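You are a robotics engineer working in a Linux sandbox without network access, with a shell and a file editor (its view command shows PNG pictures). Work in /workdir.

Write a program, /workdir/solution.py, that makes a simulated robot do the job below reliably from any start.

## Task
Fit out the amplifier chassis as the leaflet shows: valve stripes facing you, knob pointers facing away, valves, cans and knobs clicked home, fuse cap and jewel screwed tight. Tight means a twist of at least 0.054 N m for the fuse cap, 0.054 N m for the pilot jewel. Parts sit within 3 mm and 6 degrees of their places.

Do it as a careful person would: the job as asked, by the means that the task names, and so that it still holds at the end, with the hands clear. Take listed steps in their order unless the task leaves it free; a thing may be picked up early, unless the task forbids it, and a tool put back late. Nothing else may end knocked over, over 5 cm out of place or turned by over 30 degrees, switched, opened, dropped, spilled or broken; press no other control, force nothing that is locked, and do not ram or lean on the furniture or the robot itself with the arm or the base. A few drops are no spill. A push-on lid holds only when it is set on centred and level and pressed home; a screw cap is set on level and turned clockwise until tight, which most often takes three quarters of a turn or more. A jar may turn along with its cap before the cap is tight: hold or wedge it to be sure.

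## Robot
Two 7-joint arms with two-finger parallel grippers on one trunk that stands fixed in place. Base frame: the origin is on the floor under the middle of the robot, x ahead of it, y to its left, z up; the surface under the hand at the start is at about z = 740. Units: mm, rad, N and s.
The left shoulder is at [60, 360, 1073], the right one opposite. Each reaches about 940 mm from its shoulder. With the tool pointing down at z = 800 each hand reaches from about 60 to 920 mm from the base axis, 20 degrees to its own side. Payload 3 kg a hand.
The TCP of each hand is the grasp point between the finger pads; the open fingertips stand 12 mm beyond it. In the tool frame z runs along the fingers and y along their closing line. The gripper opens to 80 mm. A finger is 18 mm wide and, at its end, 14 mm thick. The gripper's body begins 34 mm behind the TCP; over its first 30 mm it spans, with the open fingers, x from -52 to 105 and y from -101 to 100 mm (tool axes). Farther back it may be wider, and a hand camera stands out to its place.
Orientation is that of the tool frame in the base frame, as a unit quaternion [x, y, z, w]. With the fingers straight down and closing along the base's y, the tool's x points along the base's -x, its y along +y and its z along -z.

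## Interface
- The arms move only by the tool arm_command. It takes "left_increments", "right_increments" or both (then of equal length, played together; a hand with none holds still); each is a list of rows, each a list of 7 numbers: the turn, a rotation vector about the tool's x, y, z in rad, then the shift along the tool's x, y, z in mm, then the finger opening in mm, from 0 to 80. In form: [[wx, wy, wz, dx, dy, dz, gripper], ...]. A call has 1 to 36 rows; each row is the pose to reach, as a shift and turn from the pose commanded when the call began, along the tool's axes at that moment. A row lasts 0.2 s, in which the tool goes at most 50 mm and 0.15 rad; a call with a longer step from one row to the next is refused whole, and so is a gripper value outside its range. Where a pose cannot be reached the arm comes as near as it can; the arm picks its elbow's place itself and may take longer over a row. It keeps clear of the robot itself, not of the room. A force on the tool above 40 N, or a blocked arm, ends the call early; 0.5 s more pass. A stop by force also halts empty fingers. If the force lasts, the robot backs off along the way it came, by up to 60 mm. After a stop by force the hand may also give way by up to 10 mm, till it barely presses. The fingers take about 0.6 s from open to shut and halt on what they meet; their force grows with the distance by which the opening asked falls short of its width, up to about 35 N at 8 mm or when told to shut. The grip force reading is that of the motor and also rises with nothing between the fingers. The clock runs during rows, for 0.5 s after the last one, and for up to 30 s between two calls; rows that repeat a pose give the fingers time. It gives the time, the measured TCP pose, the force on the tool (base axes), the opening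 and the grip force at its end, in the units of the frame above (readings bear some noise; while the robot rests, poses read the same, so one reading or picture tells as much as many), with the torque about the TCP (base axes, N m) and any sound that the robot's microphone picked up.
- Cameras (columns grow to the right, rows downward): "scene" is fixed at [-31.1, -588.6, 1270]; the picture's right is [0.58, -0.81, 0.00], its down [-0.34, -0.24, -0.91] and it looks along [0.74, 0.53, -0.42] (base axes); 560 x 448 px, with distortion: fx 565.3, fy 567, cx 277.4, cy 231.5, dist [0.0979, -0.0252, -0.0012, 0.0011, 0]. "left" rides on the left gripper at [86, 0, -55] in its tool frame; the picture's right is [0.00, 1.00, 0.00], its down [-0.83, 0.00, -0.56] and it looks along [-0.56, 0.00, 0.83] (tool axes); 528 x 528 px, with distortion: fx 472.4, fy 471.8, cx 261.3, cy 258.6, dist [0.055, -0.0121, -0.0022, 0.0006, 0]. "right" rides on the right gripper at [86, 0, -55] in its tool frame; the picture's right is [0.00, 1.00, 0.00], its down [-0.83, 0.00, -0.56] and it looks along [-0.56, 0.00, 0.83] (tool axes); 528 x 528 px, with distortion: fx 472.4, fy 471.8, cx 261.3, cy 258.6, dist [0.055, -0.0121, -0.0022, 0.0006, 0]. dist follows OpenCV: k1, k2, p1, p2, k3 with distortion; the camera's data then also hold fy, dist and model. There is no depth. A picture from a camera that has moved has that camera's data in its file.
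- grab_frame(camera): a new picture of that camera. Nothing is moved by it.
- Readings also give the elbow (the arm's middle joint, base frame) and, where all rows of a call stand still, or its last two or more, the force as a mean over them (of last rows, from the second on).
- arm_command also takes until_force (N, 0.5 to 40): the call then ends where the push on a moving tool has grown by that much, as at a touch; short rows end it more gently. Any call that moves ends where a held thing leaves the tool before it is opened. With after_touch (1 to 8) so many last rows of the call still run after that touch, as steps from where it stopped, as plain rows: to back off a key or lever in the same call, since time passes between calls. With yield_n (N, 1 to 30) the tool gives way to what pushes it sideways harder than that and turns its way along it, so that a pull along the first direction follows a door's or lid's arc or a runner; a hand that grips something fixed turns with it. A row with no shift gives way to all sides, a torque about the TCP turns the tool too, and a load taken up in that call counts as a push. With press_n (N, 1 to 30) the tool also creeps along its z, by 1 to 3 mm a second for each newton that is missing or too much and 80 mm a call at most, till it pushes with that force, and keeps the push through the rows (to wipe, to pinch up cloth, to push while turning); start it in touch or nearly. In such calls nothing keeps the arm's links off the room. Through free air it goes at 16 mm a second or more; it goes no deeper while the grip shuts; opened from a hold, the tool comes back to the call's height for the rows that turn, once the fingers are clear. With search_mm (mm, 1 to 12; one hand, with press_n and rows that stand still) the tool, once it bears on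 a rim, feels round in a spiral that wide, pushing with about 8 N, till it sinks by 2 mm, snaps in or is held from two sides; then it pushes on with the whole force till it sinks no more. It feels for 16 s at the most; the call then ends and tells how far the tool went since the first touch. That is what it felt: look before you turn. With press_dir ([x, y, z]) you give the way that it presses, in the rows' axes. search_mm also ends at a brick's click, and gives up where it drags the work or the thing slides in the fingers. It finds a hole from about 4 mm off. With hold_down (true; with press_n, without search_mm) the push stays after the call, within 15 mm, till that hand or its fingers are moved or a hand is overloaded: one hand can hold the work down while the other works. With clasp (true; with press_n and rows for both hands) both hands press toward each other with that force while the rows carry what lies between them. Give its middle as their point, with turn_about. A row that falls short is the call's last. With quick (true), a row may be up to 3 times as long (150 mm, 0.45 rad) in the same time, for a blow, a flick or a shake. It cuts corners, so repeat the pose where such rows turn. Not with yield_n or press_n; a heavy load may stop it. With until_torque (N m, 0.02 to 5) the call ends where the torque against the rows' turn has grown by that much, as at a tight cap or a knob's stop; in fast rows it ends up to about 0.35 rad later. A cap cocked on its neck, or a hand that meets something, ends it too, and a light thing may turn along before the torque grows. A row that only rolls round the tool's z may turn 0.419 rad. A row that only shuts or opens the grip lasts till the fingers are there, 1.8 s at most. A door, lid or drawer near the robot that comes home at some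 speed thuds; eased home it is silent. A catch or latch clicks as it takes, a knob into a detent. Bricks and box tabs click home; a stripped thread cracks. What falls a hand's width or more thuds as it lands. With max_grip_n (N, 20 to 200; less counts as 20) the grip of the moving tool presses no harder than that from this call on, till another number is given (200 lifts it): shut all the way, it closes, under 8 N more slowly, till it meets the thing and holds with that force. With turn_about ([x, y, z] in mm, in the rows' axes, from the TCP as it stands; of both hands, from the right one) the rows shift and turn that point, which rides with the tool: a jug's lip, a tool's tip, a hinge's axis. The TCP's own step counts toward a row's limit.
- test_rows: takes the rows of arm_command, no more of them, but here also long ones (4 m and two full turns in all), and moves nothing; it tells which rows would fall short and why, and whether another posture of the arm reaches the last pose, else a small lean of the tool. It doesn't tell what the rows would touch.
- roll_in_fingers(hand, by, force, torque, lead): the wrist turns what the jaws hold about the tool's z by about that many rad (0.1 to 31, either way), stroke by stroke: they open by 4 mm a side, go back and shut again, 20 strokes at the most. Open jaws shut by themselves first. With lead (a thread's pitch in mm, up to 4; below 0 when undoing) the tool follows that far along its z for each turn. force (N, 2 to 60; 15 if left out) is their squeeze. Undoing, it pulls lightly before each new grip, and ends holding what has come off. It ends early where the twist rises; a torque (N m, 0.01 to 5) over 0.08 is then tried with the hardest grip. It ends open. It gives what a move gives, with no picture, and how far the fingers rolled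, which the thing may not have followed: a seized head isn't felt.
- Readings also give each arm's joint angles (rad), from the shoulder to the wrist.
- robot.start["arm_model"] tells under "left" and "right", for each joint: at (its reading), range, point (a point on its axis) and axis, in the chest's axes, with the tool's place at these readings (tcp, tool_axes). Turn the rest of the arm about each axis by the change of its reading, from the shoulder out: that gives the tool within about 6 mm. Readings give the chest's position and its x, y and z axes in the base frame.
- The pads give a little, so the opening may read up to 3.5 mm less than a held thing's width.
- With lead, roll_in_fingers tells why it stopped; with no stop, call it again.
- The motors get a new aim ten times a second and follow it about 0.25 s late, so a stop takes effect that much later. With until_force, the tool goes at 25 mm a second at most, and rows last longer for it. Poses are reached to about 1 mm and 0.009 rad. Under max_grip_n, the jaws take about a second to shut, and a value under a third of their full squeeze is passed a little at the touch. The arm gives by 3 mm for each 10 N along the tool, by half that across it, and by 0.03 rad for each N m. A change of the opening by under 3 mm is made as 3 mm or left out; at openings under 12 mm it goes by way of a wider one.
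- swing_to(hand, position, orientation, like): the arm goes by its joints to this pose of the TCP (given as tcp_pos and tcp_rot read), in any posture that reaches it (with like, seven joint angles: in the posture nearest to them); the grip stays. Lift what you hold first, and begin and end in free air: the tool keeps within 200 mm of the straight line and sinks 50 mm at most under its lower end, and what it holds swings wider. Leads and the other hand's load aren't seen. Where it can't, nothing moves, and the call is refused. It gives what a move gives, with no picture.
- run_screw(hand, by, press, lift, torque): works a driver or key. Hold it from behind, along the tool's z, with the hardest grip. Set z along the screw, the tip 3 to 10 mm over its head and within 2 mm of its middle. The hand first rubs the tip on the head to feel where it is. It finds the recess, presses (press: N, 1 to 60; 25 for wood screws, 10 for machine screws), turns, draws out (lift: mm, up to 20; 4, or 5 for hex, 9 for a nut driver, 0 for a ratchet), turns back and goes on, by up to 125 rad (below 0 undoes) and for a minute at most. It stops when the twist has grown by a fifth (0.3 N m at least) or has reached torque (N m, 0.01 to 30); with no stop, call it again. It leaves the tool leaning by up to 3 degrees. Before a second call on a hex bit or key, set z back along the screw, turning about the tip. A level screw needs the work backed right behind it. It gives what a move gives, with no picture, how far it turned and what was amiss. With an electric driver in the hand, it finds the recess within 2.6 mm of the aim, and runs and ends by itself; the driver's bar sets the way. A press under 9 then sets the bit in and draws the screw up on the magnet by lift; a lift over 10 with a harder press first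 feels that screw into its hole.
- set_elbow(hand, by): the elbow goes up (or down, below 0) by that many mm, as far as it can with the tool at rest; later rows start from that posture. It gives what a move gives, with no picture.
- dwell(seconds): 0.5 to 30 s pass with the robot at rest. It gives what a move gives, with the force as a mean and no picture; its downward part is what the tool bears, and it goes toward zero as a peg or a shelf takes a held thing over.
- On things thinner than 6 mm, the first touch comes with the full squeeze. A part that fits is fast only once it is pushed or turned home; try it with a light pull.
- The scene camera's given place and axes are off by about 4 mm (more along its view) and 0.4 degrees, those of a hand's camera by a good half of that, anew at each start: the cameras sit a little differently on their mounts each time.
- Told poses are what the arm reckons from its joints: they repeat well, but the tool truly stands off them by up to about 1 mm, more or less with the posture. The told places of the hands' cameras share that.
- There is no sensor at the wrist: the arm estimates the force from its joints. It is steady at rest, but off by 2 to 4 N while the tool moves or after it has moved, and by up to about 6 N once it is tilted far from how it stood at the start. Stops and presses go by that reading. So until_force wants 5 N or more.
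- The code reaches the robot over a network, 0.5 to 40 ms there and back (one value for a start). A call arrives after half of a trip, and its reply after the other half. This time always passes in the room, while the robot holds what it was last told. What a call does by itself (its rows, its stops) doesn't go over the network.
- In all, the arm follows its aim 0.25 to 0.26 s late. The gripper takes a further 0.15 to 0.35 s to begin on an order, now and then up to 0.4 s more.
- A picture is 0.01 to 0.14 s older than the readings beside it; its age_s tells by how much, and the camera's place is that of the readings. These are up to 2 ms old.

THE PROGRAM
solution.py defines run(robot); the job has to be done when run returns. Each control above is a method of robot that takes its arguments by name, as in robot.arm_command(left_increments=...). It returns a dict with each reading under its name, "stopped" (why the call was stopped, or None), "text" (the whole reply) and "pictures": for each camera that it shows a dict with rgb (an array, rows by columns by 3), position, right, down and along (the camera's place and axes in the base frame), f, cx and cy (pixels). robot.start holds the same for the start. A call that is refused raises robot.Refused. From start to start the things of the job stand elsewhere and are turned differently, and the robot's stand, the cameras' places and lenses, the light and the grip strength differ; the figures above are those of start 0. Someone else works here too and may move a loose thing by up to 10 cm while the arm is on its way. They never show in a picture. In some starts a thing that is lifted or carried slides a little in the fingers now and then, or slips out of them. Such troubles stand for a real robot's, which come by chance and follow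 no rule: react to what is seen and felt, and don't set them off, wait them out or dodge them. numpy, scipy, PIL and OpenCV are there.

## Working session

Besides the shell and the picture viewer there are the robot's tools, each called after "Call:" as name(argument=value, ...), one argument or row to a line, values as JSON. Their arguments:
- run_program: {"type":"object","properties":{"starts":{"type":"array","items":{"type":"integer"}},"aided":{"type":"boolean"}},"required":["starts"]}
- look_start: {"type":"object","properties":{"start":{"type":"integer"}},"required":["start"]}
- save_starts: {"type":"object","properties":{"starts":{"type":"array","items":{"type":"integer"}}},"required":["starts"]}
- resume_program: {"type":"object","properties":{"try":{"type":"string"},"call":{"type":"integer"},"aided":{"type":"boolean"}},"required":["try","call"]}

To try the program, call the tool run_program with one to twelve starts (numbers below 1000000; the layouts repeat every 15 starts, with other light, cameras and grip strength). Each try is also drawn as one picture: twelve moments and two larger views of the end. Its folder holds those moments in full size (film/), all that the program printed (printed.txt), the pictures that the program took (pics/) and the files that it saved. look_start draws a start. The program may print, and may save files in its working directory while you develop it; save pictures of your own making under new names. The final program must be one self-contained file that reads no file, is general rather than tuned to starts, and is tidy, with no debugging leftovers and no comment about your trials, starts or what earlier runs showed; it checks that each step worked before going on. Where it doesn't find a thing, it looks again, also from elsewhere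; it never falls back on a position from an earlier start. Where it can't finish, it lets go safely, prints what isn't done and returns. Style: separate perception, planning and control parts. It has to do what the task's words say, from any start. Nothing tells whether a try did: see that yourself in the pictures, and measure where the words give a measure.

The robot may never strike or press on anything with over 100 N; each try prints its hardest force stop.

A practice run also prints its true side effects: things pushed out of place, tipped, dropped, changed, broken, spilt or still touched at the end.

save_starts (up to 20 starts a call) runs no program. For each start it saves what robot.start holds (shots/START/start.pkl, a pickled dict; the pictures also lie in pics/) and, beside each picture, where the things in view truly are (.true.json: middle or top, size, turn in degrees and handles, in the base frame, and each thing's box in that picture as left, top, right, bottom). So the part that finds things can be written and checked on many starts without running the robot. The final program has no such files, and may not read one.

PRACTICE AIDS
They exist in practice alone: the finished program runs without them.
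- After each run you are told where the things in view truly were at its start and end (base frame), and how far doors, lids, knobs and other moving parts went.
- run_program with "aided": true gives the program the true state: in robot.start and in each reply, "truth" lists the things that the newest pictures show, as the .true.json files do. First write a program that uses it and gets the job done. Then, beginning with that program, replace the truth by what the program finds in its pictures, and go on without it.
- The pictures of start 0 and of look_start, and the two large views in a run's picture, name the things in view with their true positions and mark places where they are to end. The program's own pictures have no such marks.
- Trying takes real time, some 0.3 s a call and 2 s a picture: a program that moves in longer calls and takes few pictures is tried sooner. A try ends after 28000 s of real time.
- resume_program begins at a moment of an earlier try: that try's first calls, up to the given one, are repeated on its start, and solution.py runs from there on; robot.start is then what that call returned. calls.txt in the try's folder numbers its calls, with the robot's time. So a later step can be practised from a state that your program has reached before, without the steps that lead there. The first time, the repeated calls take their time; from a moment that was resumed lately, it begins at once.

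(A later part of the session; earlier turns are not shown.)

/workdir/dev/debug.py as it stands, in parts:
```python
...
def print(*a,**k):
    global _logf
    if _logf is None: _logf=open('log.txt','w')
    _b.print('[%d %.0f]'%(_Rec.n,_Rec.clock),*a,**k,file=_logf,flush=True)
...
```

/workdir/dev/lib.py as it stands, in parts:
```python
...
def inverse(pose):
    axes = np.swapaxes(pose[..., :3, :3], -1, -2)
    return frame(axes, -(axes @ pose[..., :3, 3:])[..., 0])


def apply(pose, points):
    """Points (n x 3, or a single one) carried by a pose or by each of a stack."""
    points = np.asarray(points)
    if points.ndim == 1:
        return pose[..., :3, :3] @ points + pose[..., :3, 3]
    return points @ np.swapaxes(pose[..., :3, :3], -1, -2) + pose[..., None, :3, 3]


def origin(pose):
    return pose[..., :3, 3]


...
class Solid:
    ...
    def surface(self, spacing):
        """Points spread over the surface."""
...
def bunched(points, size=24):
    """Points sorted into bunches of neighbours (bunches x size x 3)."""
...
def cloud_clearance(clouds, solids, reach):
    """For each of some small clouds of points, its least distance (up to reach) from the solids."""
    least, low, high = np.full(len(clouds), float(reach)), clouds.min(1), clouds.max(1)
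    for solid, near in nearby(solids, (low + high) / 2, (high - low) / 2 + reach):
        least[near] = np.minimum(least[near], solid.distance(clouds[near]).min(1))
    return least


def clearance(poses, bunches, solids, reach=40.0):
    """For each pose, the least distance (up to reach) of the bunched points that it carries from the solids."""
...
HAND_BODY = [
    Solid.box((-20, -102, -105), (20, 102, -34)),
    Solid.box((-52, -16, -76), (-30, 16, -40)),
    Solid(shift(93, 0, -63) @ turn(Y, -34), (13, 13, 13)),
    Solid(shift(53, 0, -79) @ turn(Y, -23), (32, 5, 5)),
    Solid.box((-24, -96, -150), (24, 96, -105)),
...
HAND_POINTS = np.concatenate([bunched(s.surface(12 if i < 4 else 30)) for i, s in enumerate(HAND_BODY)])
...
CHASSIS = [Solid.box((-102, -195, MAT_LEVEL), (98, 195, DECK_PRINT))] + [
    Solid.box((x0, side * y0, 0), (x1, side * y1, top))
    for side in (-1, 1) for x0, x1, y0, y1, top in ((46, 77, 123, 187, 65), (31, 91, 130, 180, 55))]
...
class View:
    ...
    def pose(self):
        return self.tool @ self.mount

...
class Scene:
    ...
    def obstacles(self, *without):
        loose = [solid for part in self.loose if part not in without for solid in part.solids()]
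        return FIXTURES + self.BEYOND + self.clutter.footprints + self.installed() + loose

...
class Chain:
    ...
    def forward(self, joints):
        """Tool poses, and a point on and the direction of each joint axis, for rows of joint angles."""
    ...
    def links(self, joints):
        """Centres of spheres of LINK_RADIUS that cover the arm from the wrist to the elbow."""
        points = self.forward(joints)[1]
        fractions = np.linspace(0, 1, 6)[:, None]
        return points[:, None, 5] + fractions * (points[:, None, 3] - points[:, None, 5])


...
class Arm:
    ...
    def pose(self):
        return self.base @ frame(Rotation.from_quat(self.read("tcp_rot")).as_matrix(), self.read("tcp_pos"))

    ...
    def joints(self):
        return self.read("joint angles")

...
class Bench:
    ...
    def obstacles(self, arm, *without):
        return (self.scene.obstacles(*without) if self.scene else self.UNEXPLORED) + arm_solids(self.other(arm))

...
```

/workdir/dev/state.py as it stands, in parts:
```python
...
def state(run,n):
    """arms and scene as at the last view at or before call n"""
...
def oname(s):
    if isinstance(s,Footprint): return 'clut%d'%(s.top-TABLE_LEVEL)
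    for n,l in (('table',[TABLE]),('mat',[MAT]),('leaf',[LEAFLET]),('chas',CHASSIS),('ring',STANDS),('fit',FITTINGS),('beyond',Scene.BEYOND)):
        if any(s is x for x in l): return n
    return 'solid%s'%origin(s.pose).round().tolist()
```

```bash
cd /workdir/dev; export OMP_NUM_THREADS=1; cat > t_lean.py <<'EOF'
from state import *
np.set_printoptions(precision=1,suppress=True,linewidth=200)
for n in (934,935,936):
    b=state('020_start151',n); a=b.arms[0]; ob=b.scene.obstacles()
    print(n,origin(a.pose),a.pose[:3,:3].round(2).tolist(),a.joints.round(2).tolist())
    _,P,A=a.chain.forward(a.joints[None]); print(P[0][3:],A[0][3:].round(2).tolist())
    print('  hand',sorted([(round(float(clearance(a.pose[None],HAND_POINTS,[s],80)[0]),1),oname(s)) for s in ob])[:5])
    print('  links',sorted([(round(float(cloud_clearance(a.chain.links(a.joints[None]),[s],200)[0]),1),oname(s)) for s in ob])[:5])
    print('  wrist in tool',apply(inverse(a.pose),P[0][4:]))
EOF
python3 t_lean.py; grep -h 'leant' ../runs/*/log.txt | wc -l; grep -l leant ../runs/*/log.txt; ls ../runs/020_start151/film; grep -n -i 'lean' ../runs/020_start151/calls.txt | head
```

```text
934 [  59.8 -317.   -16.6] [[-0.23, -0.96, -0.18], [-0.73, 0.3, -0.61], [0.64, -0.01, -0.77]] [0.58, 0.6, -0.37, 2.11, -0.48, 0.91, -0.64]
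[[-222.2 -235.2  486.3]
 [  32.1 -226.6  187. ]
 [  32.1 -226.6  187. ]
 [  78.7 -256.    59.9]] [[-0.27, 0.94, -0.2], [0.48, -0.05, -0.87], [-0.63, 0.68, -0.39], [-0.19, -0.61, -0.77]]
  hand [(8.8, 'chas'), (18.0, 'chas'), (33.5, 'ring'), (33.9, 'mat'), (34.1, 'chas')]
  links [(129.1, 'chas'), (140.0, 'chas'), (155.9, 'solid[62.0, -84.0, 67.0]'), (156.9, 'solid[62.0, -84.0, 103.0]'), (170.1, 'solid[-10.0, -150.0, 23.0]')]
  wrist in tool [[  70.1   51.9 -206.8]
 [  70.1   51.9 -206.8]
 [  -0.3   -0.4  -99.6]]
935 [  61.  -317.6  -33. ] [[-0.23, -0.95, -0.19], [-0.73, 0.3, -0.61], [0.64, -0.0, -0.77]] [0.57, 0.64, -0.36, 2.09, -0.48, 0.89, -0.63]
[[-213.8 -231.9  475.9]
 [  34.1 -228.1  171.2]
 [  34.1 -228.1  171.2]
 [  80.1 -257.1   43.7]] [[-0.28, 0.94, -0.21], [0.46, -0.06, -0.88], [-0.63, 0.67, -0.38], [-0.19, -0.61, -0.77]]
  hand [(9.3, 'chas'), (14.4, 'chas'), (17.5, 'mat'), (26.3, 'ring'), (29.5, 'table')]
  links [(114.5, 'chas'), (125.7, 'chas'), (148.6, 'solid[62.0, -84.0, 67.0]'), (150.3, 'solid[62.0, -84.0, 103.0]'), (157.3, 'solid[-10.0, -150.0, 23.0]')]
  wrist in tool [[  71.    51.5 -206.6]
 [  71.    51.5 -206.6]
 [   0.2   -0.5  -99.5]]
936 [  63.6 -316.8  -34.4] [[-0.24, -0.95, -0.18], [-0.74, 0.3, -0.61], [0.63, -0.01, -0.77]] [0.57, 0.65, -0.36, 2.09, -0.48, 0.88, -0.63]
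[[-212.4 -231.4  474.1]
 [  35.2 -227.8  169.2]
 [  35.2 -227.8  169.2]
 [  82.1 -255.9   41.9]] [[-0.28, 0.94, -0.21], [0.46, -0.06, -0.88], [-0.63, 0.67, -0.38], [-0.18, -0.61, -0.77]]
  hand [(8.9, 'chas'), (13.1, 'chas'), (16.5, 'mat'), (24.1, 'ring'), (28.5, 'table')]
  links [(112.4, 'chas'), (123.8, 'chas'), (147.1, 'solid[62.0, -84.0, 67.0]'), (148.9, 'solid[62.0, -84.0, 103.0]'), (155.7, 'solid[-10.0, -150.0, 23.0]')]
  wrist in tool [[  70.1   51.2 -206.5]
 [  70.1   51.2 -206.5]
 [  -1.    -0.4  -99.3]]
7
../runs/016_start7/log.txt
../runs/020_start151/log.txt
00_0s.png
01_54s.png
02_114s.png
03_183s.png
04_288s.png
05_410s.png
06_642s.png
07_836s.png
08_1031s.png
09_1285s.png
10_1507s.png
11_1799s.png
```

```bash
cd /workdir/dev; export OMP_NUM_THREADS=1; cat > /tmp/t.py <<'EOF'
from state import *
b=state('020_start151',935); a=b.arms[0]
for i in (0,4,5):
  for sp in (30,18,15,5):
    P=bunched(HAND_BODY[i].surface(sp)); print(i,sp,P.shape[0]*24,[round(float(clearance(a.pose[None],P,[s],80)[0]),1) for s in CHASSIS[:3]])
print(HAND_POINTS.shape)
EOF
PYTHONPATH=. python3 /tmp/t.py; grep -n -B6 -A2 leant ../runs/016_start7/log.txt | cut -c1-200 | head -40
```

```text
10-[62 123] take right fuse cap opening 19.6
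11-[64 125] grip right 1 agree 0.43 moved [3.6 0.1 1.7] 2.3 deg s-1 p-157 r-150
12-[64 125]    mine fuse [ -49.7 -364.2   26.4] ax [0.04, -0.01, -1.0] mk ?0 | err [ 2.8 -1.2 -3. ] true yaw 11.0 tilt 1 my tilt 177
13-[66 130] elbow right rise 8 off [0.38, 0.05, -0.42, 0.03, 0.3, -0.19, -0.13] moved [1.12, 0.19]
14-[67 130] grip right 1 agree 0.46 moved [-2.9 -0.1 -3.9] 3.9 deg s4 p-161 r-150
15-[67 130]    mine fuse [  98.1 -336.    -2.8] ax [0.45, -0.76, -0.47] mk ?-9 | err [-0.5  0.   2.8] true yaw 3.0 tilt 63 my tilt 118
16:[71 135]    >> arm_command ['the right wrist leant on something, up to 27 N', 'stopped in row 8 (right hand): the arm was blocked; the commanded pose is now the measured one']
17:[72 136]    >> arm_command ['the right wrist leant on something, up to 41 N', 'hardest press of base, trunk or arm so far: 34 N', 'stopped in row 4 (right hand): the arm was blocked (hand on someth
18:[73 137]    >> arm_command ['the right wrist leant on something, up to 18 N', 'hardest press of base, trunk or arm so far: 34 N']
19:[74 138]    >> arm_command ['the right wrist leant on something, up to 18 N', 'hardest press of base, trunk or arm so far: 34 N', 'stopped in row 2 (right hand): the arm was blocked; the commanded 
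20-[74 138] LEFT [0.46, -0.79, -0.41]
21-[75 139]    >> set_elbow ['hardest press of base, trunk or arm so far: 34 N']Traceback (most recent call last):
  File "/tmp/t.py", line 1, in <module>
    from state import *
  File "/workdir/dev/state.py", line 1, in <module>
    from rv import *
  File "/workdir/dev/rv.py", line 1, in <module>
    from ds import *
  File "/workdir/dev/ds.py", line 1, in <module>
    from lib import *; from rec import *
    ^^^^^^^^^^^^^^^^^
  File "/workdir/dev/lib.py", line 13, in <module>
    import cv2
ModuleNotFoundError: No module named 'cv2'
```

```bash
cd /workdir/dev; ls; wc -l src/*.py; cat src/20_model.py
```

```text
base0.py
build.py
calls.py
debug.py
ds.py
e1.py
e2.py
ed.py
exp1.py
exp2.py
exp3.py
exp4.py
exp5.py
exp6.py
hb.py
hook_noway.py
layouts.py
lg.sh
lib.py
mkset.py
mlog.sh
mock.py
mock_drop.sh
mock_head.sh
mont.py
names.py
rec.py
rundet.sh
runmock.sh
rv.py
sl.sh
src
state.py
t_119.py
t_119b.py
t_139.py
t_139b.py
t_139c.py
t_aim.py
t_bore.py
t_cal.py
t_cal2.py
t_cal3.py
t_cal4.py
t_cal5.py
t_cap.py
t_cap2.py
t_capseat.py
t_clut.py
t_clut2.py
t_col.py
t_dbg.py
t_det.py
t_dome.py
t_dome2.py
t_end.py
t_ev.py
t_fd.py
t_fing.py
t_fs.py
t_fuse0.py
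t_fuse1.py
t_fuse2.py
t_geo.py
t_gs.py
t_gs2.py
t_gs3.py
t_gs4.py
t_hand.py
t_hand2.py
t_hand3.py
t_hard.py
t_hb.py
t_hb2.py
t_hb3.py
t_hb4.py
t_head.py
t_ik.py
t_inhand.py
t_inhand_cmp.py
t_inhand_variants.py
t_jw.py
t_k.py
t_k2.py
t_k3.py
t_kg.py
t_kn.py
t_kn2.py
t_label.py
t_land.py
t_lead.py
t_lean.py
t_lift.py
t_meet.py
t_meet2.py
t_meet3.py
t_mem.py
t_mk.py
t_model.py
t_model2.py
t_mos.py
t_near.py
t_noway.py
t_plan.py
t_press.py
t_ref.py
t_roll.py
t_roll2.py
t_roll3.py
t_room.py
t_screw.py
t_sd.py
t_seat.py
t_sect.py
t_show.py
t_slip.py
t_strip.py
t_strip2.py
t_strip3.py
t_stuck.py
t_tmp.py
t_touch.py
t_tp.py
t_trace.py
t_trafo.py
t_two.py
t_under.py
t_unwrap.py
t_v.py
t_why.py
vis.py
wire.py
    18 src/00_head.py
   203 src/10_geometry.py
   165 src/20_model.py
   169 src/30_view.py
   278 src/32_fit.py
   308 src/34_find.py
   148 src/36_marks.py
   108 src/38_scene.py
   246 src/40_planning.py
   242 src/42_grasps.py
   135 src/44_moves.py
   139 src/50_control.py
   161 src/55_bench.py
   270 src/60_skills.py
   127 src/70_task.py
  2717 total

# =============================================================================
# The hand, the chassis and the parts
# =============================================================================

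PAD_MIDDLE = 3.0        # along the tool's z, from the TCP
WIDE_OPEN = 80.0
FLIP = turn(X, 180)
CAMERA = frame_along((-0.562, 0, 0.827), Y, (86, 0, -55))
HAND_BODY = [
    Solid.box((-20, -102, -105), (20, 102, -34)),
    Solid.box((-52, -16, -76), (-30, 16, -40)),
    Solid(shift(93, 0, -63) @ turn(Y, -34), (13, 13, 13)),
    Solid(shift(53, 0, -79) @ turn(Y, -23), (32, 5, 5)),
    Solid.box((-24, -96, -150), (24, 96, -105)),
    Solid.rod(45, -260, -112),
]
HAND_POINTS = np.concatenate([bunched(s.surface(12 if i < 4 else 30)) for i, s in enumerate(HAND_BODY)])


def fingers(opening):
    """The solids of both fingers, in the tool frame."""
    half = opening / 2
    steps = ((9, 0, 15, -7, 12), (10, 8, 21, -17, -7), (10, 8, 23, -22, -17), (11, 6, 25.5, -34, -22))
    return [Solid.box((-x, side * (half + inner), top), (x, side * (half + outer), tip))
            for side in (-1, 1) for x, inner, outer, top, tip in steps]


# The chassis frame has its origin in the middle of the deck; x points away from the user, y to the left.
MAT_LEVEL, TABLE_LEVEL = -53.0, -65.0
TABLE_HEIGHT = 740.0
SOCKET_TOP, DECK_PRINT = 14.0, -1.2
POWER_SOCKETS = [(62, 84), (62, 28), (62, -28), (62, -84)]
PREAMP_SOCKETS = [(-10, 140), (-10, 60)]
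RECTIFIER_SOCKET = (-10, -56)
SOCKETS = POWER_SOCKETS + PREAMP_SOCKETS + [RECTIFIER_SOCKET]
SHAFTS = [(-72, 155), (-72, 97), (-72, 39), (-72, -19)]
FUSE_HOLDER, LAMP = (-10, -150), (-72, -150)
RINGS = [(114, 255), (42, 255), (-30, 255), (-102, 255), (42, 327), (-30, 327), (-102, 327)]
FUSE_STAND = (31, -245)
TABLE_EDGE = -203.0
TABLE = Solid.box((TABLE_EDGE, -1500, -110), (600, 1500, TABLE_LEVEL))
MAT = Solid.box((-172, -380, TABLE_LEVEL), (358, 380, MAT_LEVEL))
CHASSIS = [Solid.box((-102, -195, MAT_LEVEL), (98, 195, DECK_PRINT))] + [
    Solid.box((x0, side * y0, 0), (x1, side * y1, top))
    for side in (-1, 1) for x0, x1, y0, y1, top in ((46, 77, 123, 187, 65), (31, 91, 130, 180, 55))]
LEAFLET = Solid(shift(156, 0, MAT_LEVEL) @ turn(Y, 27) @ shift(40, 0, 150), (40, 209, 152))
STANDS = [Solid.rod(17.5, MAT_LEVEL, -37, *ring) for ring in RINGS] + [Solid.rod(8, MAT_LEVEL, -41, *FUSE_STAND)]
FITTINGS = ([Solid.rod(17, 0, SOCKET_TOP, *socket) for socket in SOCKETS]
            + [Solid.rod(3, 0, 14, *shaft) for shaft in SHAFTS]
            + [Solid.rod(10, 0, 18, *FUSE_HOLDER), Solid.rod(10, 0, 16, *LAMP)])
FIXTURES = [TABLE, MAT, LEAFLET, *CHASSIS, *STANDS, *FITTINGS]
SUPPORTS = [TABLE, MAT, CHASSIS[0]]


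def ground_level(points):
    """The height of the table, the mat or the deck under some points."""
    levels = [np.where(np.all(abs(points - origin(s.pose))[..., :2] < s.half[:2], -1), origin(s.pose)[2] + s.half[2], TABLE_LEVEL)
              for s in SUPPORTS]
    return np.max(levels, 0)


@dataclass(eq=False)
class Kind:
    """The shape of a part: turned round its z axis, with its bottom at the origin and its mark on +x."""
    name: str
    length: float
    width: float
    body: list          # solids that it takes up
    opaque: list        # solids that hide its own edges
    sides: list         # (radius, height, radius, height, weight) of the lines of its outline
    rims: list          # (radius, height, weight, style) of its circular edges
    paint: list         # (radius, lowest, highest, colour, radius of the outline, weight) of its coloured bands
    crown: float        # the height at which it is held from above
    waists: tuple       # the heights at which it may be held from the side
    family: str = "small"

    def __post_init__(self):
        self.points = bunched(np.concatenate([solid.surface(6) for solid in self.body]))
        self.middle = Z * self.length / 2
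        self.profile = np.array([(s.half[0], origin(s.pose)[2] + height) for s in self.body
                                 for height in np.linspace(-s.half[2], s.half[2], int(s.half[2] / 2.5) + 2)])

    def lowest_line(self, poses):
        """Points along the underside of the part."""
        down = unit(axis(poses) * axis(poses)[..., 2:] - Z)
        return (origin(poses)[..., None, :] + self.profile[:, 1:] * axis(poses)[..., None, :]
                + self.profile[:, :1] * down[..., None, :])


STEP, BRIGHT_LINE, DARK_LINE = 0, 1, -1
BASE_RADIUS, BASE_BOTTOM, BASE_TOP = 15.82, 14.9, 33.6


def valve(name, size, glass, colour):
    shoulder, mica = size - 11.1, glass - 1.8
    return Kind(
        name, size, 2 * max(glass, BASE_RADIUS),
        body=[Solid.rod(10, 0, BASE_BOTTOM), Solid.rod(BASE_RADIUS, BASE_BOTTOM, BASE_TOP),
              Solid.rod(glass, BASE_TOP, size - 6), Solid.rod(glass - 5, size - 6, size)],
        opaque=[Solid.rod(BASE_RADIUS - 0.4, BASE_BOTTOM + 0.3, BASE_TOP - 0.3), Solid.rod(7, 45, size - 17),
                Solid.rod(mica - 1, 45.5, 46.5), Solid.rod(mica - 1, size - 18, size - 17), Solid.rod(8, 3, BASE_BOTTOM),
                Solid.rod(glass - 2, shoulder + 0.5, size - 5), Solid.rod(glass - 0.4, shoulder + 0.2, shoulder + 1)],
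        sides=[(BASE_RADIUS, BASE_BOTTOM, BASE_RADIUS, BASE_TOP, 2.0), (glass, 40, glass, shoulder, 0.4),
               (glass - 0.2, shoulder, glass - 3.4, size - 4.5, 0.4), (glass - 3.4, size - 4.5, 6, size - 1, 0.4)],
        rims=[(BASE_RADIUS, BASE_BOTTOM, 1.5, STEP), (BASE_RADIUS, BASE_TOP, 0.8, STEP), (glass, shoulder, 0.8, STEP),
              (mica, 46.5, 0.8, BRIGHT_LINE), (mica, size - 17.3, 0.8, BRIGHT_LINE)],
        paint=[(BASE_RADIUS, BASE_BOTTOM, BASE_TOP, colour, BASE_RADIUS, 2.0), (glass - 3, 46, size - 3, "grey", glass, 1.0),
               (6, 2, 11, "grey", 10, 0.0)],
        crown=size - (19 if size > 80 else 15), waists=(24, 18, 31, *np.arange(38.0, size - 10, 7)), family="valve")


def drum(name, size, radius, colour, crown, waists, chamfer=0.0, rims=(), family="small"):
    top = size - chamfer
    return Kind(name, size, 2 * radius, body=[Solid.rod(radius, 0, size)],
                opaque=[Solid.rod(radius - 0.3, 0.2, top - 0.2), Solid.rod(radius - chamfer - 0.3, 0.2, size - 0.2)],
                sides=[(radius, 0, radius, top, 1.0)],
                rims=[(radius, 0, 1.0, STEP), (radius - 0.7 * chamfer, size, 1.0, STEP), *rims],
                paint=[(radius, 0, size, colour, radius, 1.0)], crown=crown, waists=waists, family=family)


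POWER = valve("power valve", 106.0, 16.4, "dark")
RECTIFIER = valve("rectifier valve", 90.0, 16.4, "orange")
PREAMP = valve("preamp valve", 78.0, 14.35, "red")
CAN = drum("screening can", 84.6, 20.55, "grey", 68.0, (14, 7, 24, 34, 42.5, 51, 61, 71, 78), 0.3,
           [(20.55, 82.3, 0.8, DARK_LINE), (18.45, 0, 1.0, STEP), (6.8, 84.6, 1.5, STEP)], family="can")
KNOB = drum("pointer knob", 18.0, 11.15, "bright", 13.0, (9, 12, 6), 1.0, [(11.15, 14.0, 0.6, DARK_LINE), (3.3, 0, 2.0, STEP)])
CAP = drum("fuse cap", 25.0, 10.15, "dark", 23.0, (12.5, 17), 0.8, [(10.15, 21.0, 0.6, DARK_LINE), (7.1, 0, 2.0, STEP)])
FUSE = drum("mains fuse", 32.0, 3.0, "slim", 30.0, (6, 26), 0.0, [(3.0, 6.0, 2.0, STEP), (3.0, 26.0, 2.0, STEP)], family="fuse")
JEWEL = Kind("pilot jewel", 20.0, 19.7, body=[Solid.rod(9.9, 0, 12), Solid.rod(7.7, 12, 16.3), Solid.rod(4, 16.3, 20)],
             opaque=[Solid.rod(9.5, 0.2, 11.6), Solid.rod(7, 11, 16), Solid.rod(3.6, 16, 19.8)],
             sides=[(9.85, 0, 9.85, 12, 1.0), (8.9, 12, 7.5, 16.3, 1.0), (7.5, 16.3, 3.8, 20, 1.0)],
             rims=[(9.85, 0, 0.7, STEP), (6.8, 0, 1.0, STEP), (8.9, 12, 1.0, STEP), (3.8, 20, 0.5, STEP)],
             paint=[(8, 12, 19, "red", 8.5, 1.0), (9.8, 0, 12, "grey", 9.8, 0.3)], crown=12.0, waists=(7, 10))
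KINDS = [POWER, RECTIFIER, PREAMP, CAN, FUSE, JEWEL, CAP, KNOB]


MARKED = (POWER, RECTIFIER, PREAMP, KNOB)


CLICKED, DROPPED, SCREWED = "clicked", "dropped", "screwed"


@dataclass(eq=False)
class Seat:
    """Where a part is to end, and how it gets home."""
    kind: Kind
    pose: np.ndarray
    fastening: str
    entry: float        # how far above its end the part first meets the chassis
    catch: float        # how far above its end it comes to rest, at most, once it has found its way in
    play: float         # how far off centre it still finds its way in

    def __str__(self):
        return f"{self.kind.name} at ({origin(self.pose)[0]:.0f}, {origin(self.pose)[1]:.0f})"


FACING_USER = turn(Z, 180)
THREAD_PITCH, THREAD_TURN = 1.5, 720
VALVES = [(POWER, POWER_SOCKETS), (RECTIFIER, [RECTIFIER_SOCKET]), (PREAMP, PREAMP_SOCKETS)]
SEATS = ([Seat(kind, shift(x, y) @ FACING_USER, CLICKED, 14, 12.3, 1.3) for kind, sockets in VALVES for x, y in sockets]
         + [Seat(CAN, shift(x, y), CLICKED, 78, 12, 1.3) for x, y in PREAMP_SOCKETS]
         + [Seat(FUSE, shift(*FUSE_HOLDER, -1), DROPPED, 19, 10, 0.7), Seat(JEWEL, shift(*LAMP, 3), SCREWED, 13, 6, 1.2),
            Seat(CAP, shift(*FUSE_HOLDER, 10.5), SCREWED, 21, 6, 1.2)]
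         + [Seat(KNOB, shift(x, y, 1), CLICKED, 13, 10, 1.2) for x, y in SHAFTS])
```

```bash
cd /workdir/dev; cat state.py; cat t_lean.py; cat src/40_planning.py
```

```text
from rv import *
import types
def state(run,n):
    """arms and scene as at the last view at or before call n"""
    R=records('/workdir/runs/'+run); r=types.SimpleNamespace(start=R[0][2]); b=Bench(r); S=run_shots(run); k=0; last=None
    for name,kw,d in R[1:]:
        if 'refused' in d: continue
        k+=1
        if name=='arm_command':
            last=d
            for a in b.arms:
                if a.side+'_increments' in kw: a.jaws=kw[a.side+'_increments'][-1][6]
        if k==n: break
    s=S[max(m for m in S if m<=n)]
    for a in b.arms:
        own=S[max(m for m in S if m<=max(n,60) and S[m].side==a.side)]
        a.reading=last; a.reckon_from(inverse(own.base)); a.mount=own.mount; a.mat_tone=own.mat_tone
        for side,name,grip,pose in s.held:
            if side==a.side: a.part=Part(KN[name],a.pose@grip,grip,True)
    b.scene=Scene(); b.scene.loose=[Part(KN[k],p) for k,p in s.loose]; b.scene.fitted={SEATS[i]:Part(SEATS[i].kind,SEATS[i].pose) for i in s.fitted}
    return b
def oname(s):
    if isinstance(s,Footprint): return 'clut%d'%(s.top-TABLE_LEVEL)
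    for n,l in (('table',[TABLE]),('mat',[MAT]),('leaf',[LEAFLET]),('chas',CHASSIS),('ring',STANDS),('fit',FITTINGS),('beyond',Scene.BEYOND)):
        if any(s is x for x in l): return n
    return 'solid%s'%origin(s.pose).round().tolist()
from state import *
np.set_printoptions(precision=1,suppress=True,linewidth=200)
for n in (934,935,936):
    b=state('020_start151',n); a=b.arms[0]; ob=b.scene.obstacles()
    print(n,origin(a.pose),a.pose[:3,:3].round(2).tolist(),a.joints.round(2).tolist())
    _,P,A=a.chain.forward(a.joints[None]); print(P[0][3:],A[0][3:].round(2).tolist())
    print('  hand',sorted([(round(float(clearance(a.pose[None],HAND_POINTS,[s],80)[0]),1),oname(s)) for s in ob])[:5])
    print('  links',sorted([(round(float(cloud_clearance(a.chain.links(a.joints[None]),[s],200)[0]),1),oname(s)) for s in ob])[:5])
    print('  wrist in tool',apply(inverse(a.pose),P[0][4:]))

# =============================================================================
# Planning: the arms
# =============================================================================

class Chain:
    """Kinematics of one arm.  Poses are planned for the posture in which the elbow is highest."""

    MARGIN = np.array([0.15, 0.10, 0.15, 0.05, 0.15, 0.15, 0.10])
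    STRAIGHT_ELBOW = 0.7
    SWIVEL = 2          # the joint that is at zero when the elbow is highest
    ALOOF = 280.0       # how far the wrist stays from the column of the other arm

    def __init__(self, model, chest):
        self.home, self.range = np.array(model["at"], float), np.array(model["range"], float).T
        self.low, self.high = self.range + [self.MARGIN, -self.MARGIN]
        self.low[3] = self.STRAIGHT_ELBOW
        self.points = apply(chest, np.array(model["point"], float))
        self.other_column = apply(chest, np.array(model["point"][0], float) * [1, -1, 1])
        self.axes = unit(np.array(model["axis"], float) @ chest[:3, :3].T)
        self.twists = np.zeros((7, 4, 4))
        self.twists[:, :3, :3], self.twists[:, :3, 3] = np.cross(np.eye(3), self.axes[:, None]), np.cross(self.points, self.axes)
        self.tool = chest @ frame(rotation(rotation_vector(np.array(model["tool_axes"], float).T)), model["tcp"])

    def forward(self, joints):
        """Tool poses, and a point on and the direction of each joint axis, for rows of joint angles."""
        angles = (joints - self.home)[..., None, None]
        carried = np.eye(4) + np.sin(angles) * self.twists + (1 - np.cos(angles)) * (self.twists @ self.twists)
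        for i in range(1, 7):
            carried[:, i] = carried[:, i - 1] @ carried[:, i]
        points, axes = (np.einsum("njik,jk->nji", carried[..., :3, :3], vectors) for vectors in (self.points, self.axes))
        return carried[:, 6] @ self.tool, points + origin(carried), axes

    def step(self, joints, goals, free):
        """The least move of the free joints towards tool poses, and how far off those are (rad, or 300 mm)."""
        tools, points, axes = self.forward(joints)
        error = np.c_[(origin(goals) - origin(tools)) / 300, rotation_vector(goals @ inverse(tools))]
        jacobian = np.concatenate([np.cross(axes, origin(tools)[:, None] - points) / 300, axes], 2) * free[..., None]
        normal = np.einsum("nji,njk->nik", jacobian, jacobian) + 1e-3 * np.eye(6)
        move = (jacobian @ np.linalg.solve(normal, error[..., None]))[..., 0]
        return move / np.maximum(abs(move).max(1, keepdims=True) / 0.5, 1), length(error)

    def solve(self, goals, seed, steps=18, rewind=True):
        """Joint angles for tool poses, and which of them are in reach.

        With rewind the wrist may be unwound by a whole turn to stay in its range."""
        free = np.arange(7) != self.SWIVEL
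        joints = np.broadcast_to(seed * free, (len(goals), 7)).copy()
        for _ in range(steps):
            move, error = self.step(joints, goals, free)
            joints += move
            joints[:, :6] = np.clip(joints[:, :6], self.low[:6], self.high[:6])
        if rewind:
            middle = (self.low[6] + self.high[6]) / 2
            joints[:, 6] = middle + np.radians(wrap(np.degrees(joints[:, 6] - middle)))
        in_range = (joints[:, 6] > self.low[6]) & (joints[:, 6] < self.high[6])
        return joints, (error < 0.003) & in_range & (self.aloofness(joints) > self.ALOOF)

    def aloofness(self, joints):
        return length((self.forward(joints)[1][:, 5] - self.other_column)[:, :2])

    def follow(self, path, joints):
        """The joint angles along a path as the arm takes them, moving no more than it must; None if it cannot."""
        along, (low, high) = [joints[None]], self.range + [[0.03], [-0.03]]
        for pose in path[1:, None]:
            joints = along[-1]
            for _ in range(3):
                move, error = self.step(joints, pose, np.ones(7))
                free = (joints + move > low) & (joints + move < high)
                joints = np.clip(joints + (move if free.all() else self.step(joints, pose, free)[0]), low, high)
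            if error > 0.03 or joints[0, 3] < min(self.STRAIGHT_ELBOW - 0.12, along[0][0, 3] - 0.02):
                return None
            along.append(joints)
        return np.concatenate(along)

    def strain(self, joints):
        """A cost that grows as joints come near their limits."""
        return np.sum(((2 * joints - self.low - self.high) / (self.high - self.low)) ** 8, -1)

    def links(self, joints):
        """Centres of spheres of LINK_RADIUS that cover the arm from the wrist to the elbow."""
        points = self.forward(joints)[1]
        fractions = np.linspace(0, 1, 6)[:, None]
        return points[:, None, 5] + fractions * (points[:, None, 3] - points[:, None, 5])


LINK_RADIUS, UPPER_ARM_RADIUS = 68.0, 105.0


@cache
def finger_points(opening):
    return bunched(np.concatenate([solid.surface(5 if solid.half[0] < 9.5 else 9) for solid in fingers(opening)]))


def hand_points(opening):
    return np.r_[HAND_POINTS, finger_points(round(opening))]


def travel_paths(chain, start, joints, goal, goal_joints):
    """Ways from start to goal, the shortest first, each as closely spaced poses."""
    direct = max(abs(goal_joints - joints).max() / 0.08, gap(start, goal)[0] / 15, 1)
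    fractions = np.linspace(0, 1, int(np.ceil(direct)) + 1)
    swung = chain.forward(joints + fractions[:, None] * (goal_joints - joints))[0]
    swung = swung @ blend(inverse(swung[0]) @ start, inverse(swung[-1]) @ goal, fractions)
    straight = frame(swung[:, :3, :3], origin(blend(start, goal, fractions)))
    yield from (straight, swung)
    top = max(origin(start)[2], origin(goal)[2])
    for rise, back in ((0, 0), (40, 0), (90, 0), (40, 70), (150, 0), (100, 120), (40, -80), (220, 60), (120, -100)):
        for middle in (straight, swung):
            raised = shift(-back, 0, np.maximum(top + rise - origin(middle)[:, 2], 0)) @ middle
            up = blend(start, raised[0], np.linspace(0, 1, int(gap(start, raised[0])[0] / 15) + 2)[:-1])
            down = blend(raised[-1], goal, np.linspace(0, 1, int(gap(goal, raised[-1])[0] / 15) + 2)[1:])
            yield np.r_[up, raised, down]


def paced(path, speed, turn_speed):
    """The poses of a path after its first, respaced to one for each row of a command (speeds are per row)."""
    distances, angles = gap(path[:-1], path[1:])
    clock = np.r_[0, np.cumsum(np.maximum(np.maximum(distances / speed, angles / turn_speed), 1e-6))]
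    ticks = np.linspace(0, clock[-1], int(np.ceil(clock[-1])) + 1)[1:]
    index = np.clip(np.searchsorted(clock, ticks) - 1, 0, len(path) - 2)
    return blend(path[index], path[index + 1], (ticks - clock[index]) / np.diff(clock)[index])


def plan_looks(arm, target, distance, tilt, azimuth, roll, obstacles):
    """Tool poses whose camera looks at a target, about as wished, and what each falls short of the wish.

    The camera leans from the vertical towards the azimuth; its roll is free if None."""
    farther, steeper, aside, rolled = grid((1, 1.25, 1.6), (0, -12, -25, 10), (0, -25, 25, -55, 55), np.arange(-180, 180, 45))
    lean = turn(Z, azimuth + aside) @ turn(Y, tilt + steeper) @ turn(Z, (roll or 0) + rolled - azimuth - aside)
    cameras = shift(*target) @ lean @ shift(z=distance * farther) @ frame_along(-Z, Y, np.zeros(3))
    cost = 4 * (farther - 1) + abs(steeper) / 12 + abs(aside) / 25 + (roll is not None) * abs(rolled) / 30
    screens = [solid for solid in obstacles if isinstance(solid, Solid) and solid.distance(np.array([target]))[0] > 0]
    for point in target + circle(10, np.array([0, 120, 240])):
        cost += 2 * np.any([solid.blocks(point, origin(cameras)) for solid in screens], 0)
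    tools = cameras @ inverse(arm.mount)
    clear = clearance(tools, moving_points(arm), obstacles, 25) > 20
    return tools[clear], cost[clear]


def grasp_poses(stations, pitches, rolls):
    """Tool poses in a part's frame, the pads closing across its axis at the given heights.

    At pitch 0 the fingers come from the top, at 90 from the side with the camera towards the
    bottom.  At roll 0 the camera (or the whole hand, when pitched) is on the side of the mark."""
    return shift(z=stations) @ turn(Z, rolls) @ turn(Y, pitches) @ FLIP @ shift(z=-PAD_MIDDLE)


def hand_solids(tool, opening):
    return [solid.at(tool) for solid in HAND_BODY + fingers(opening)]


def link_solids(chain, joints):
    """The forearm and the upper arm."""
    shoulder, elbow, wrist = chain.forward(joints[None])[1][0, [1, 3, 5]]
    return [Solid(frame_along(elbow - end, X, (end + elbow) / 2), (radius, radius, length(elbow - end) / 2 + 55), True)
            for end, radius in ((wrist, LINK_RADIUS), (shoulder, UPPER_ARM_RADIUS))]


def arm_solids(arm):
    """What an arm takes up as it stands, with the part that it holds."""
    load = arm.part.solids(arm.pose @ arm.part.grip) if arm.part else []
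    return hand_solids(arm.pose, arm.opening) + link_solids(arm.chain, arm.joints) + load


def moving_points(arm):
    """Points of a hand and of the part that it holds, in the tool frame."""
    if arm.part is None:
        return hand_points(arm.jaws)
    return np.r_[hand_points(arm.part.kind.width), apply(arm.part.grip, arm.part.kind.points)]


def postures(arm, goals, obstacles, *onward):
    """Joint angles for tool poses, and their cost, which is higher near poses that have failed before.

    It is infinite if a link would touch, or if the goal or the onward poses that go with it are out of reach."""
    joints, reached = arm.chain.solve(goals, arm.joints)
    if not reached.all():
        second, found = arm.chain.solve(goals[~reached], arm.chain.home)
        joints[~reached], reached[~reached] = second, found
    for poses in onward:
        reached &= arm.chain.solve(poses, joints, 6, rewind=False)[1]
    reached &= cloud_clearance(arm.chain.links(joints), obstacles, LINK_RADIUS + 20) > LINK_RADIUS + 5
    cost = arm.chain.strain(joints) + 0.25 * abs(joints - arm.joints).max(1)
    for failed in arm.failed:
        distances, angles = gap(failed, goals)
        cost += 4 * np.exp(-(distances / 70) ** 2 - (angles / 20) ** 2)
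    return joints, np.where(reached, cost, np.inf)


def plan_travel(arm, goal, goal_joints, obstacles):
    """A path to the goal that keeps clear of the obstacles, and the room along it; or None.

    If possible it keeps well clear, and keeps a load over the table."""
    points, narrow = moving_points(arm), None
    ends = clearance(np.array([arm.pose, goal]), points, obstacles)[:, None] - 1.5
    for path in travel_paths(arm.chain, arm.pose, arm.joints, goal, goal_joints) if ends[1] > -2.5 else ():
        room, from_ends = clearance(path, points, obstacles), np.array([gap(end, path)[0] for end in (arm.pose, goal)])
        wide, passable = (np.all(room > np.minimum(most, (ends + slope * from_ends).min(0))) for most, slope in ((12, 0.15), (5, 0.02)))
        if arm.part:
            inwards = apply(path @ arm.part.grip, arm.part.kind.middle)[:, 0]
            wide &= inwards.min() > min(inwards[0], inwards[-1], TABLE_EDGE + 80) - 15
        if not (wide or passable and not narrow):
            continue
        joints = arm.chain.follow(path, arm.joints)
        if joints is None or abs(joints[-1] - goal_joints)[4:].max() > 1.7 or abs(joints[-1, Chain.SWIVEL]) > max(1.3, abs(joints[0, Chain.SWIVEL])):
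            continue
        links, aloof = cloud_clearance(arm.chain.links(joints), obstacles, LINK_RADIUS + 1), arm.chain.aloofness(joints)
        if links.min() > min(LINK_RADIUS - 5, links[0] - 3) and aloof.min() > min(Chain.ALOOF - 30, aloof[0] - 10):
            if wide:
                return path, room
            narrow = path, room
    return narrow


def meeting_poses(holder, guest, visit):
    """Poses for a part at which its holder and the visiting hand both point inwards and down."""
    ways = {holder.side: axis(inverse(holder.part.grip)), guest.side: axis(visit)}
    across = unit(ways["right"] - ways["left"])
    opposed = angle_between(ways["right"], ways["left"]) > 150
    upright = frame_along(across, X if opposed else ways["right"] + ways["left"], np.zeros(3))
    level = frame_along(Y, -Z, np.zeros(3)) @ inverse(upright)
    pitches = np.arange(0, 360, 60) if opposed else (0, 30, 60)
    x, y, z, yaw, lean, pitch = grid([-110], [-40], (110, 160, 230), (-25, 0, 25), (-25, 0, 25), pitches)
    y = y + 0.5 * origin(holder.base)[1] + 40
    middle = (origin(visit) * Z + origin(inverse(holder.part.grip)) * Z) / 2
    poses = shift(x, y, z) @ turn(Z, yaw) @ turn(X, lean) @ turn(Y, -pitch) @ level @ shift(*-middle)
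    return poses, z / 100 + (abs(yaw) + abs(lean)) / 100


def plan_meetings(holder, guest, visit, standoff, opening, obstacles):
    """Tool poses for both hands, the best pair first, from which the guest can visit the held part."""
    poses, cost = meeting_poses(holder, guest, visit)
    poses = np.r_[poses, [holder.pose @ holder.part.grip]]
    cost = np.r_[cost, origin(poses[-1])[2] / 100 - 1.5]
    holds, visits = poses @ inverse(holder.part.grip), poses @ visit
    hold_joints, hold_cost = postures(holder, holds, obstacles, holds @ shift(z=-standoff))
    visit_joints, visit_cost = postures(guest, visits, obstacles, visits @ shift(z=-standoff))
    cost = cost + hold_cost + 1.2 * visit_cost
    for i in np.argsort(cost)[:np.isfinite(cost).sum()]:
        links = guest.chain.links(visit_joints[i:i + 1])
        if (clearance(holds[i] @ shift(z=[0, -standoff]), moving_points(holder), obstacles).min() > 15
                and clearance(visits[i] @ shift(z=[0, -standoff]), hand_points(opening), obstacles).min() > 15
                and cloud_clearance(links, link_solids(holder.chain, hold_joints[i]), 200)[0] > LINK_RADIUS + 15):
            yield holds[i], visits[i] @ shift(z=-standoff)
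```

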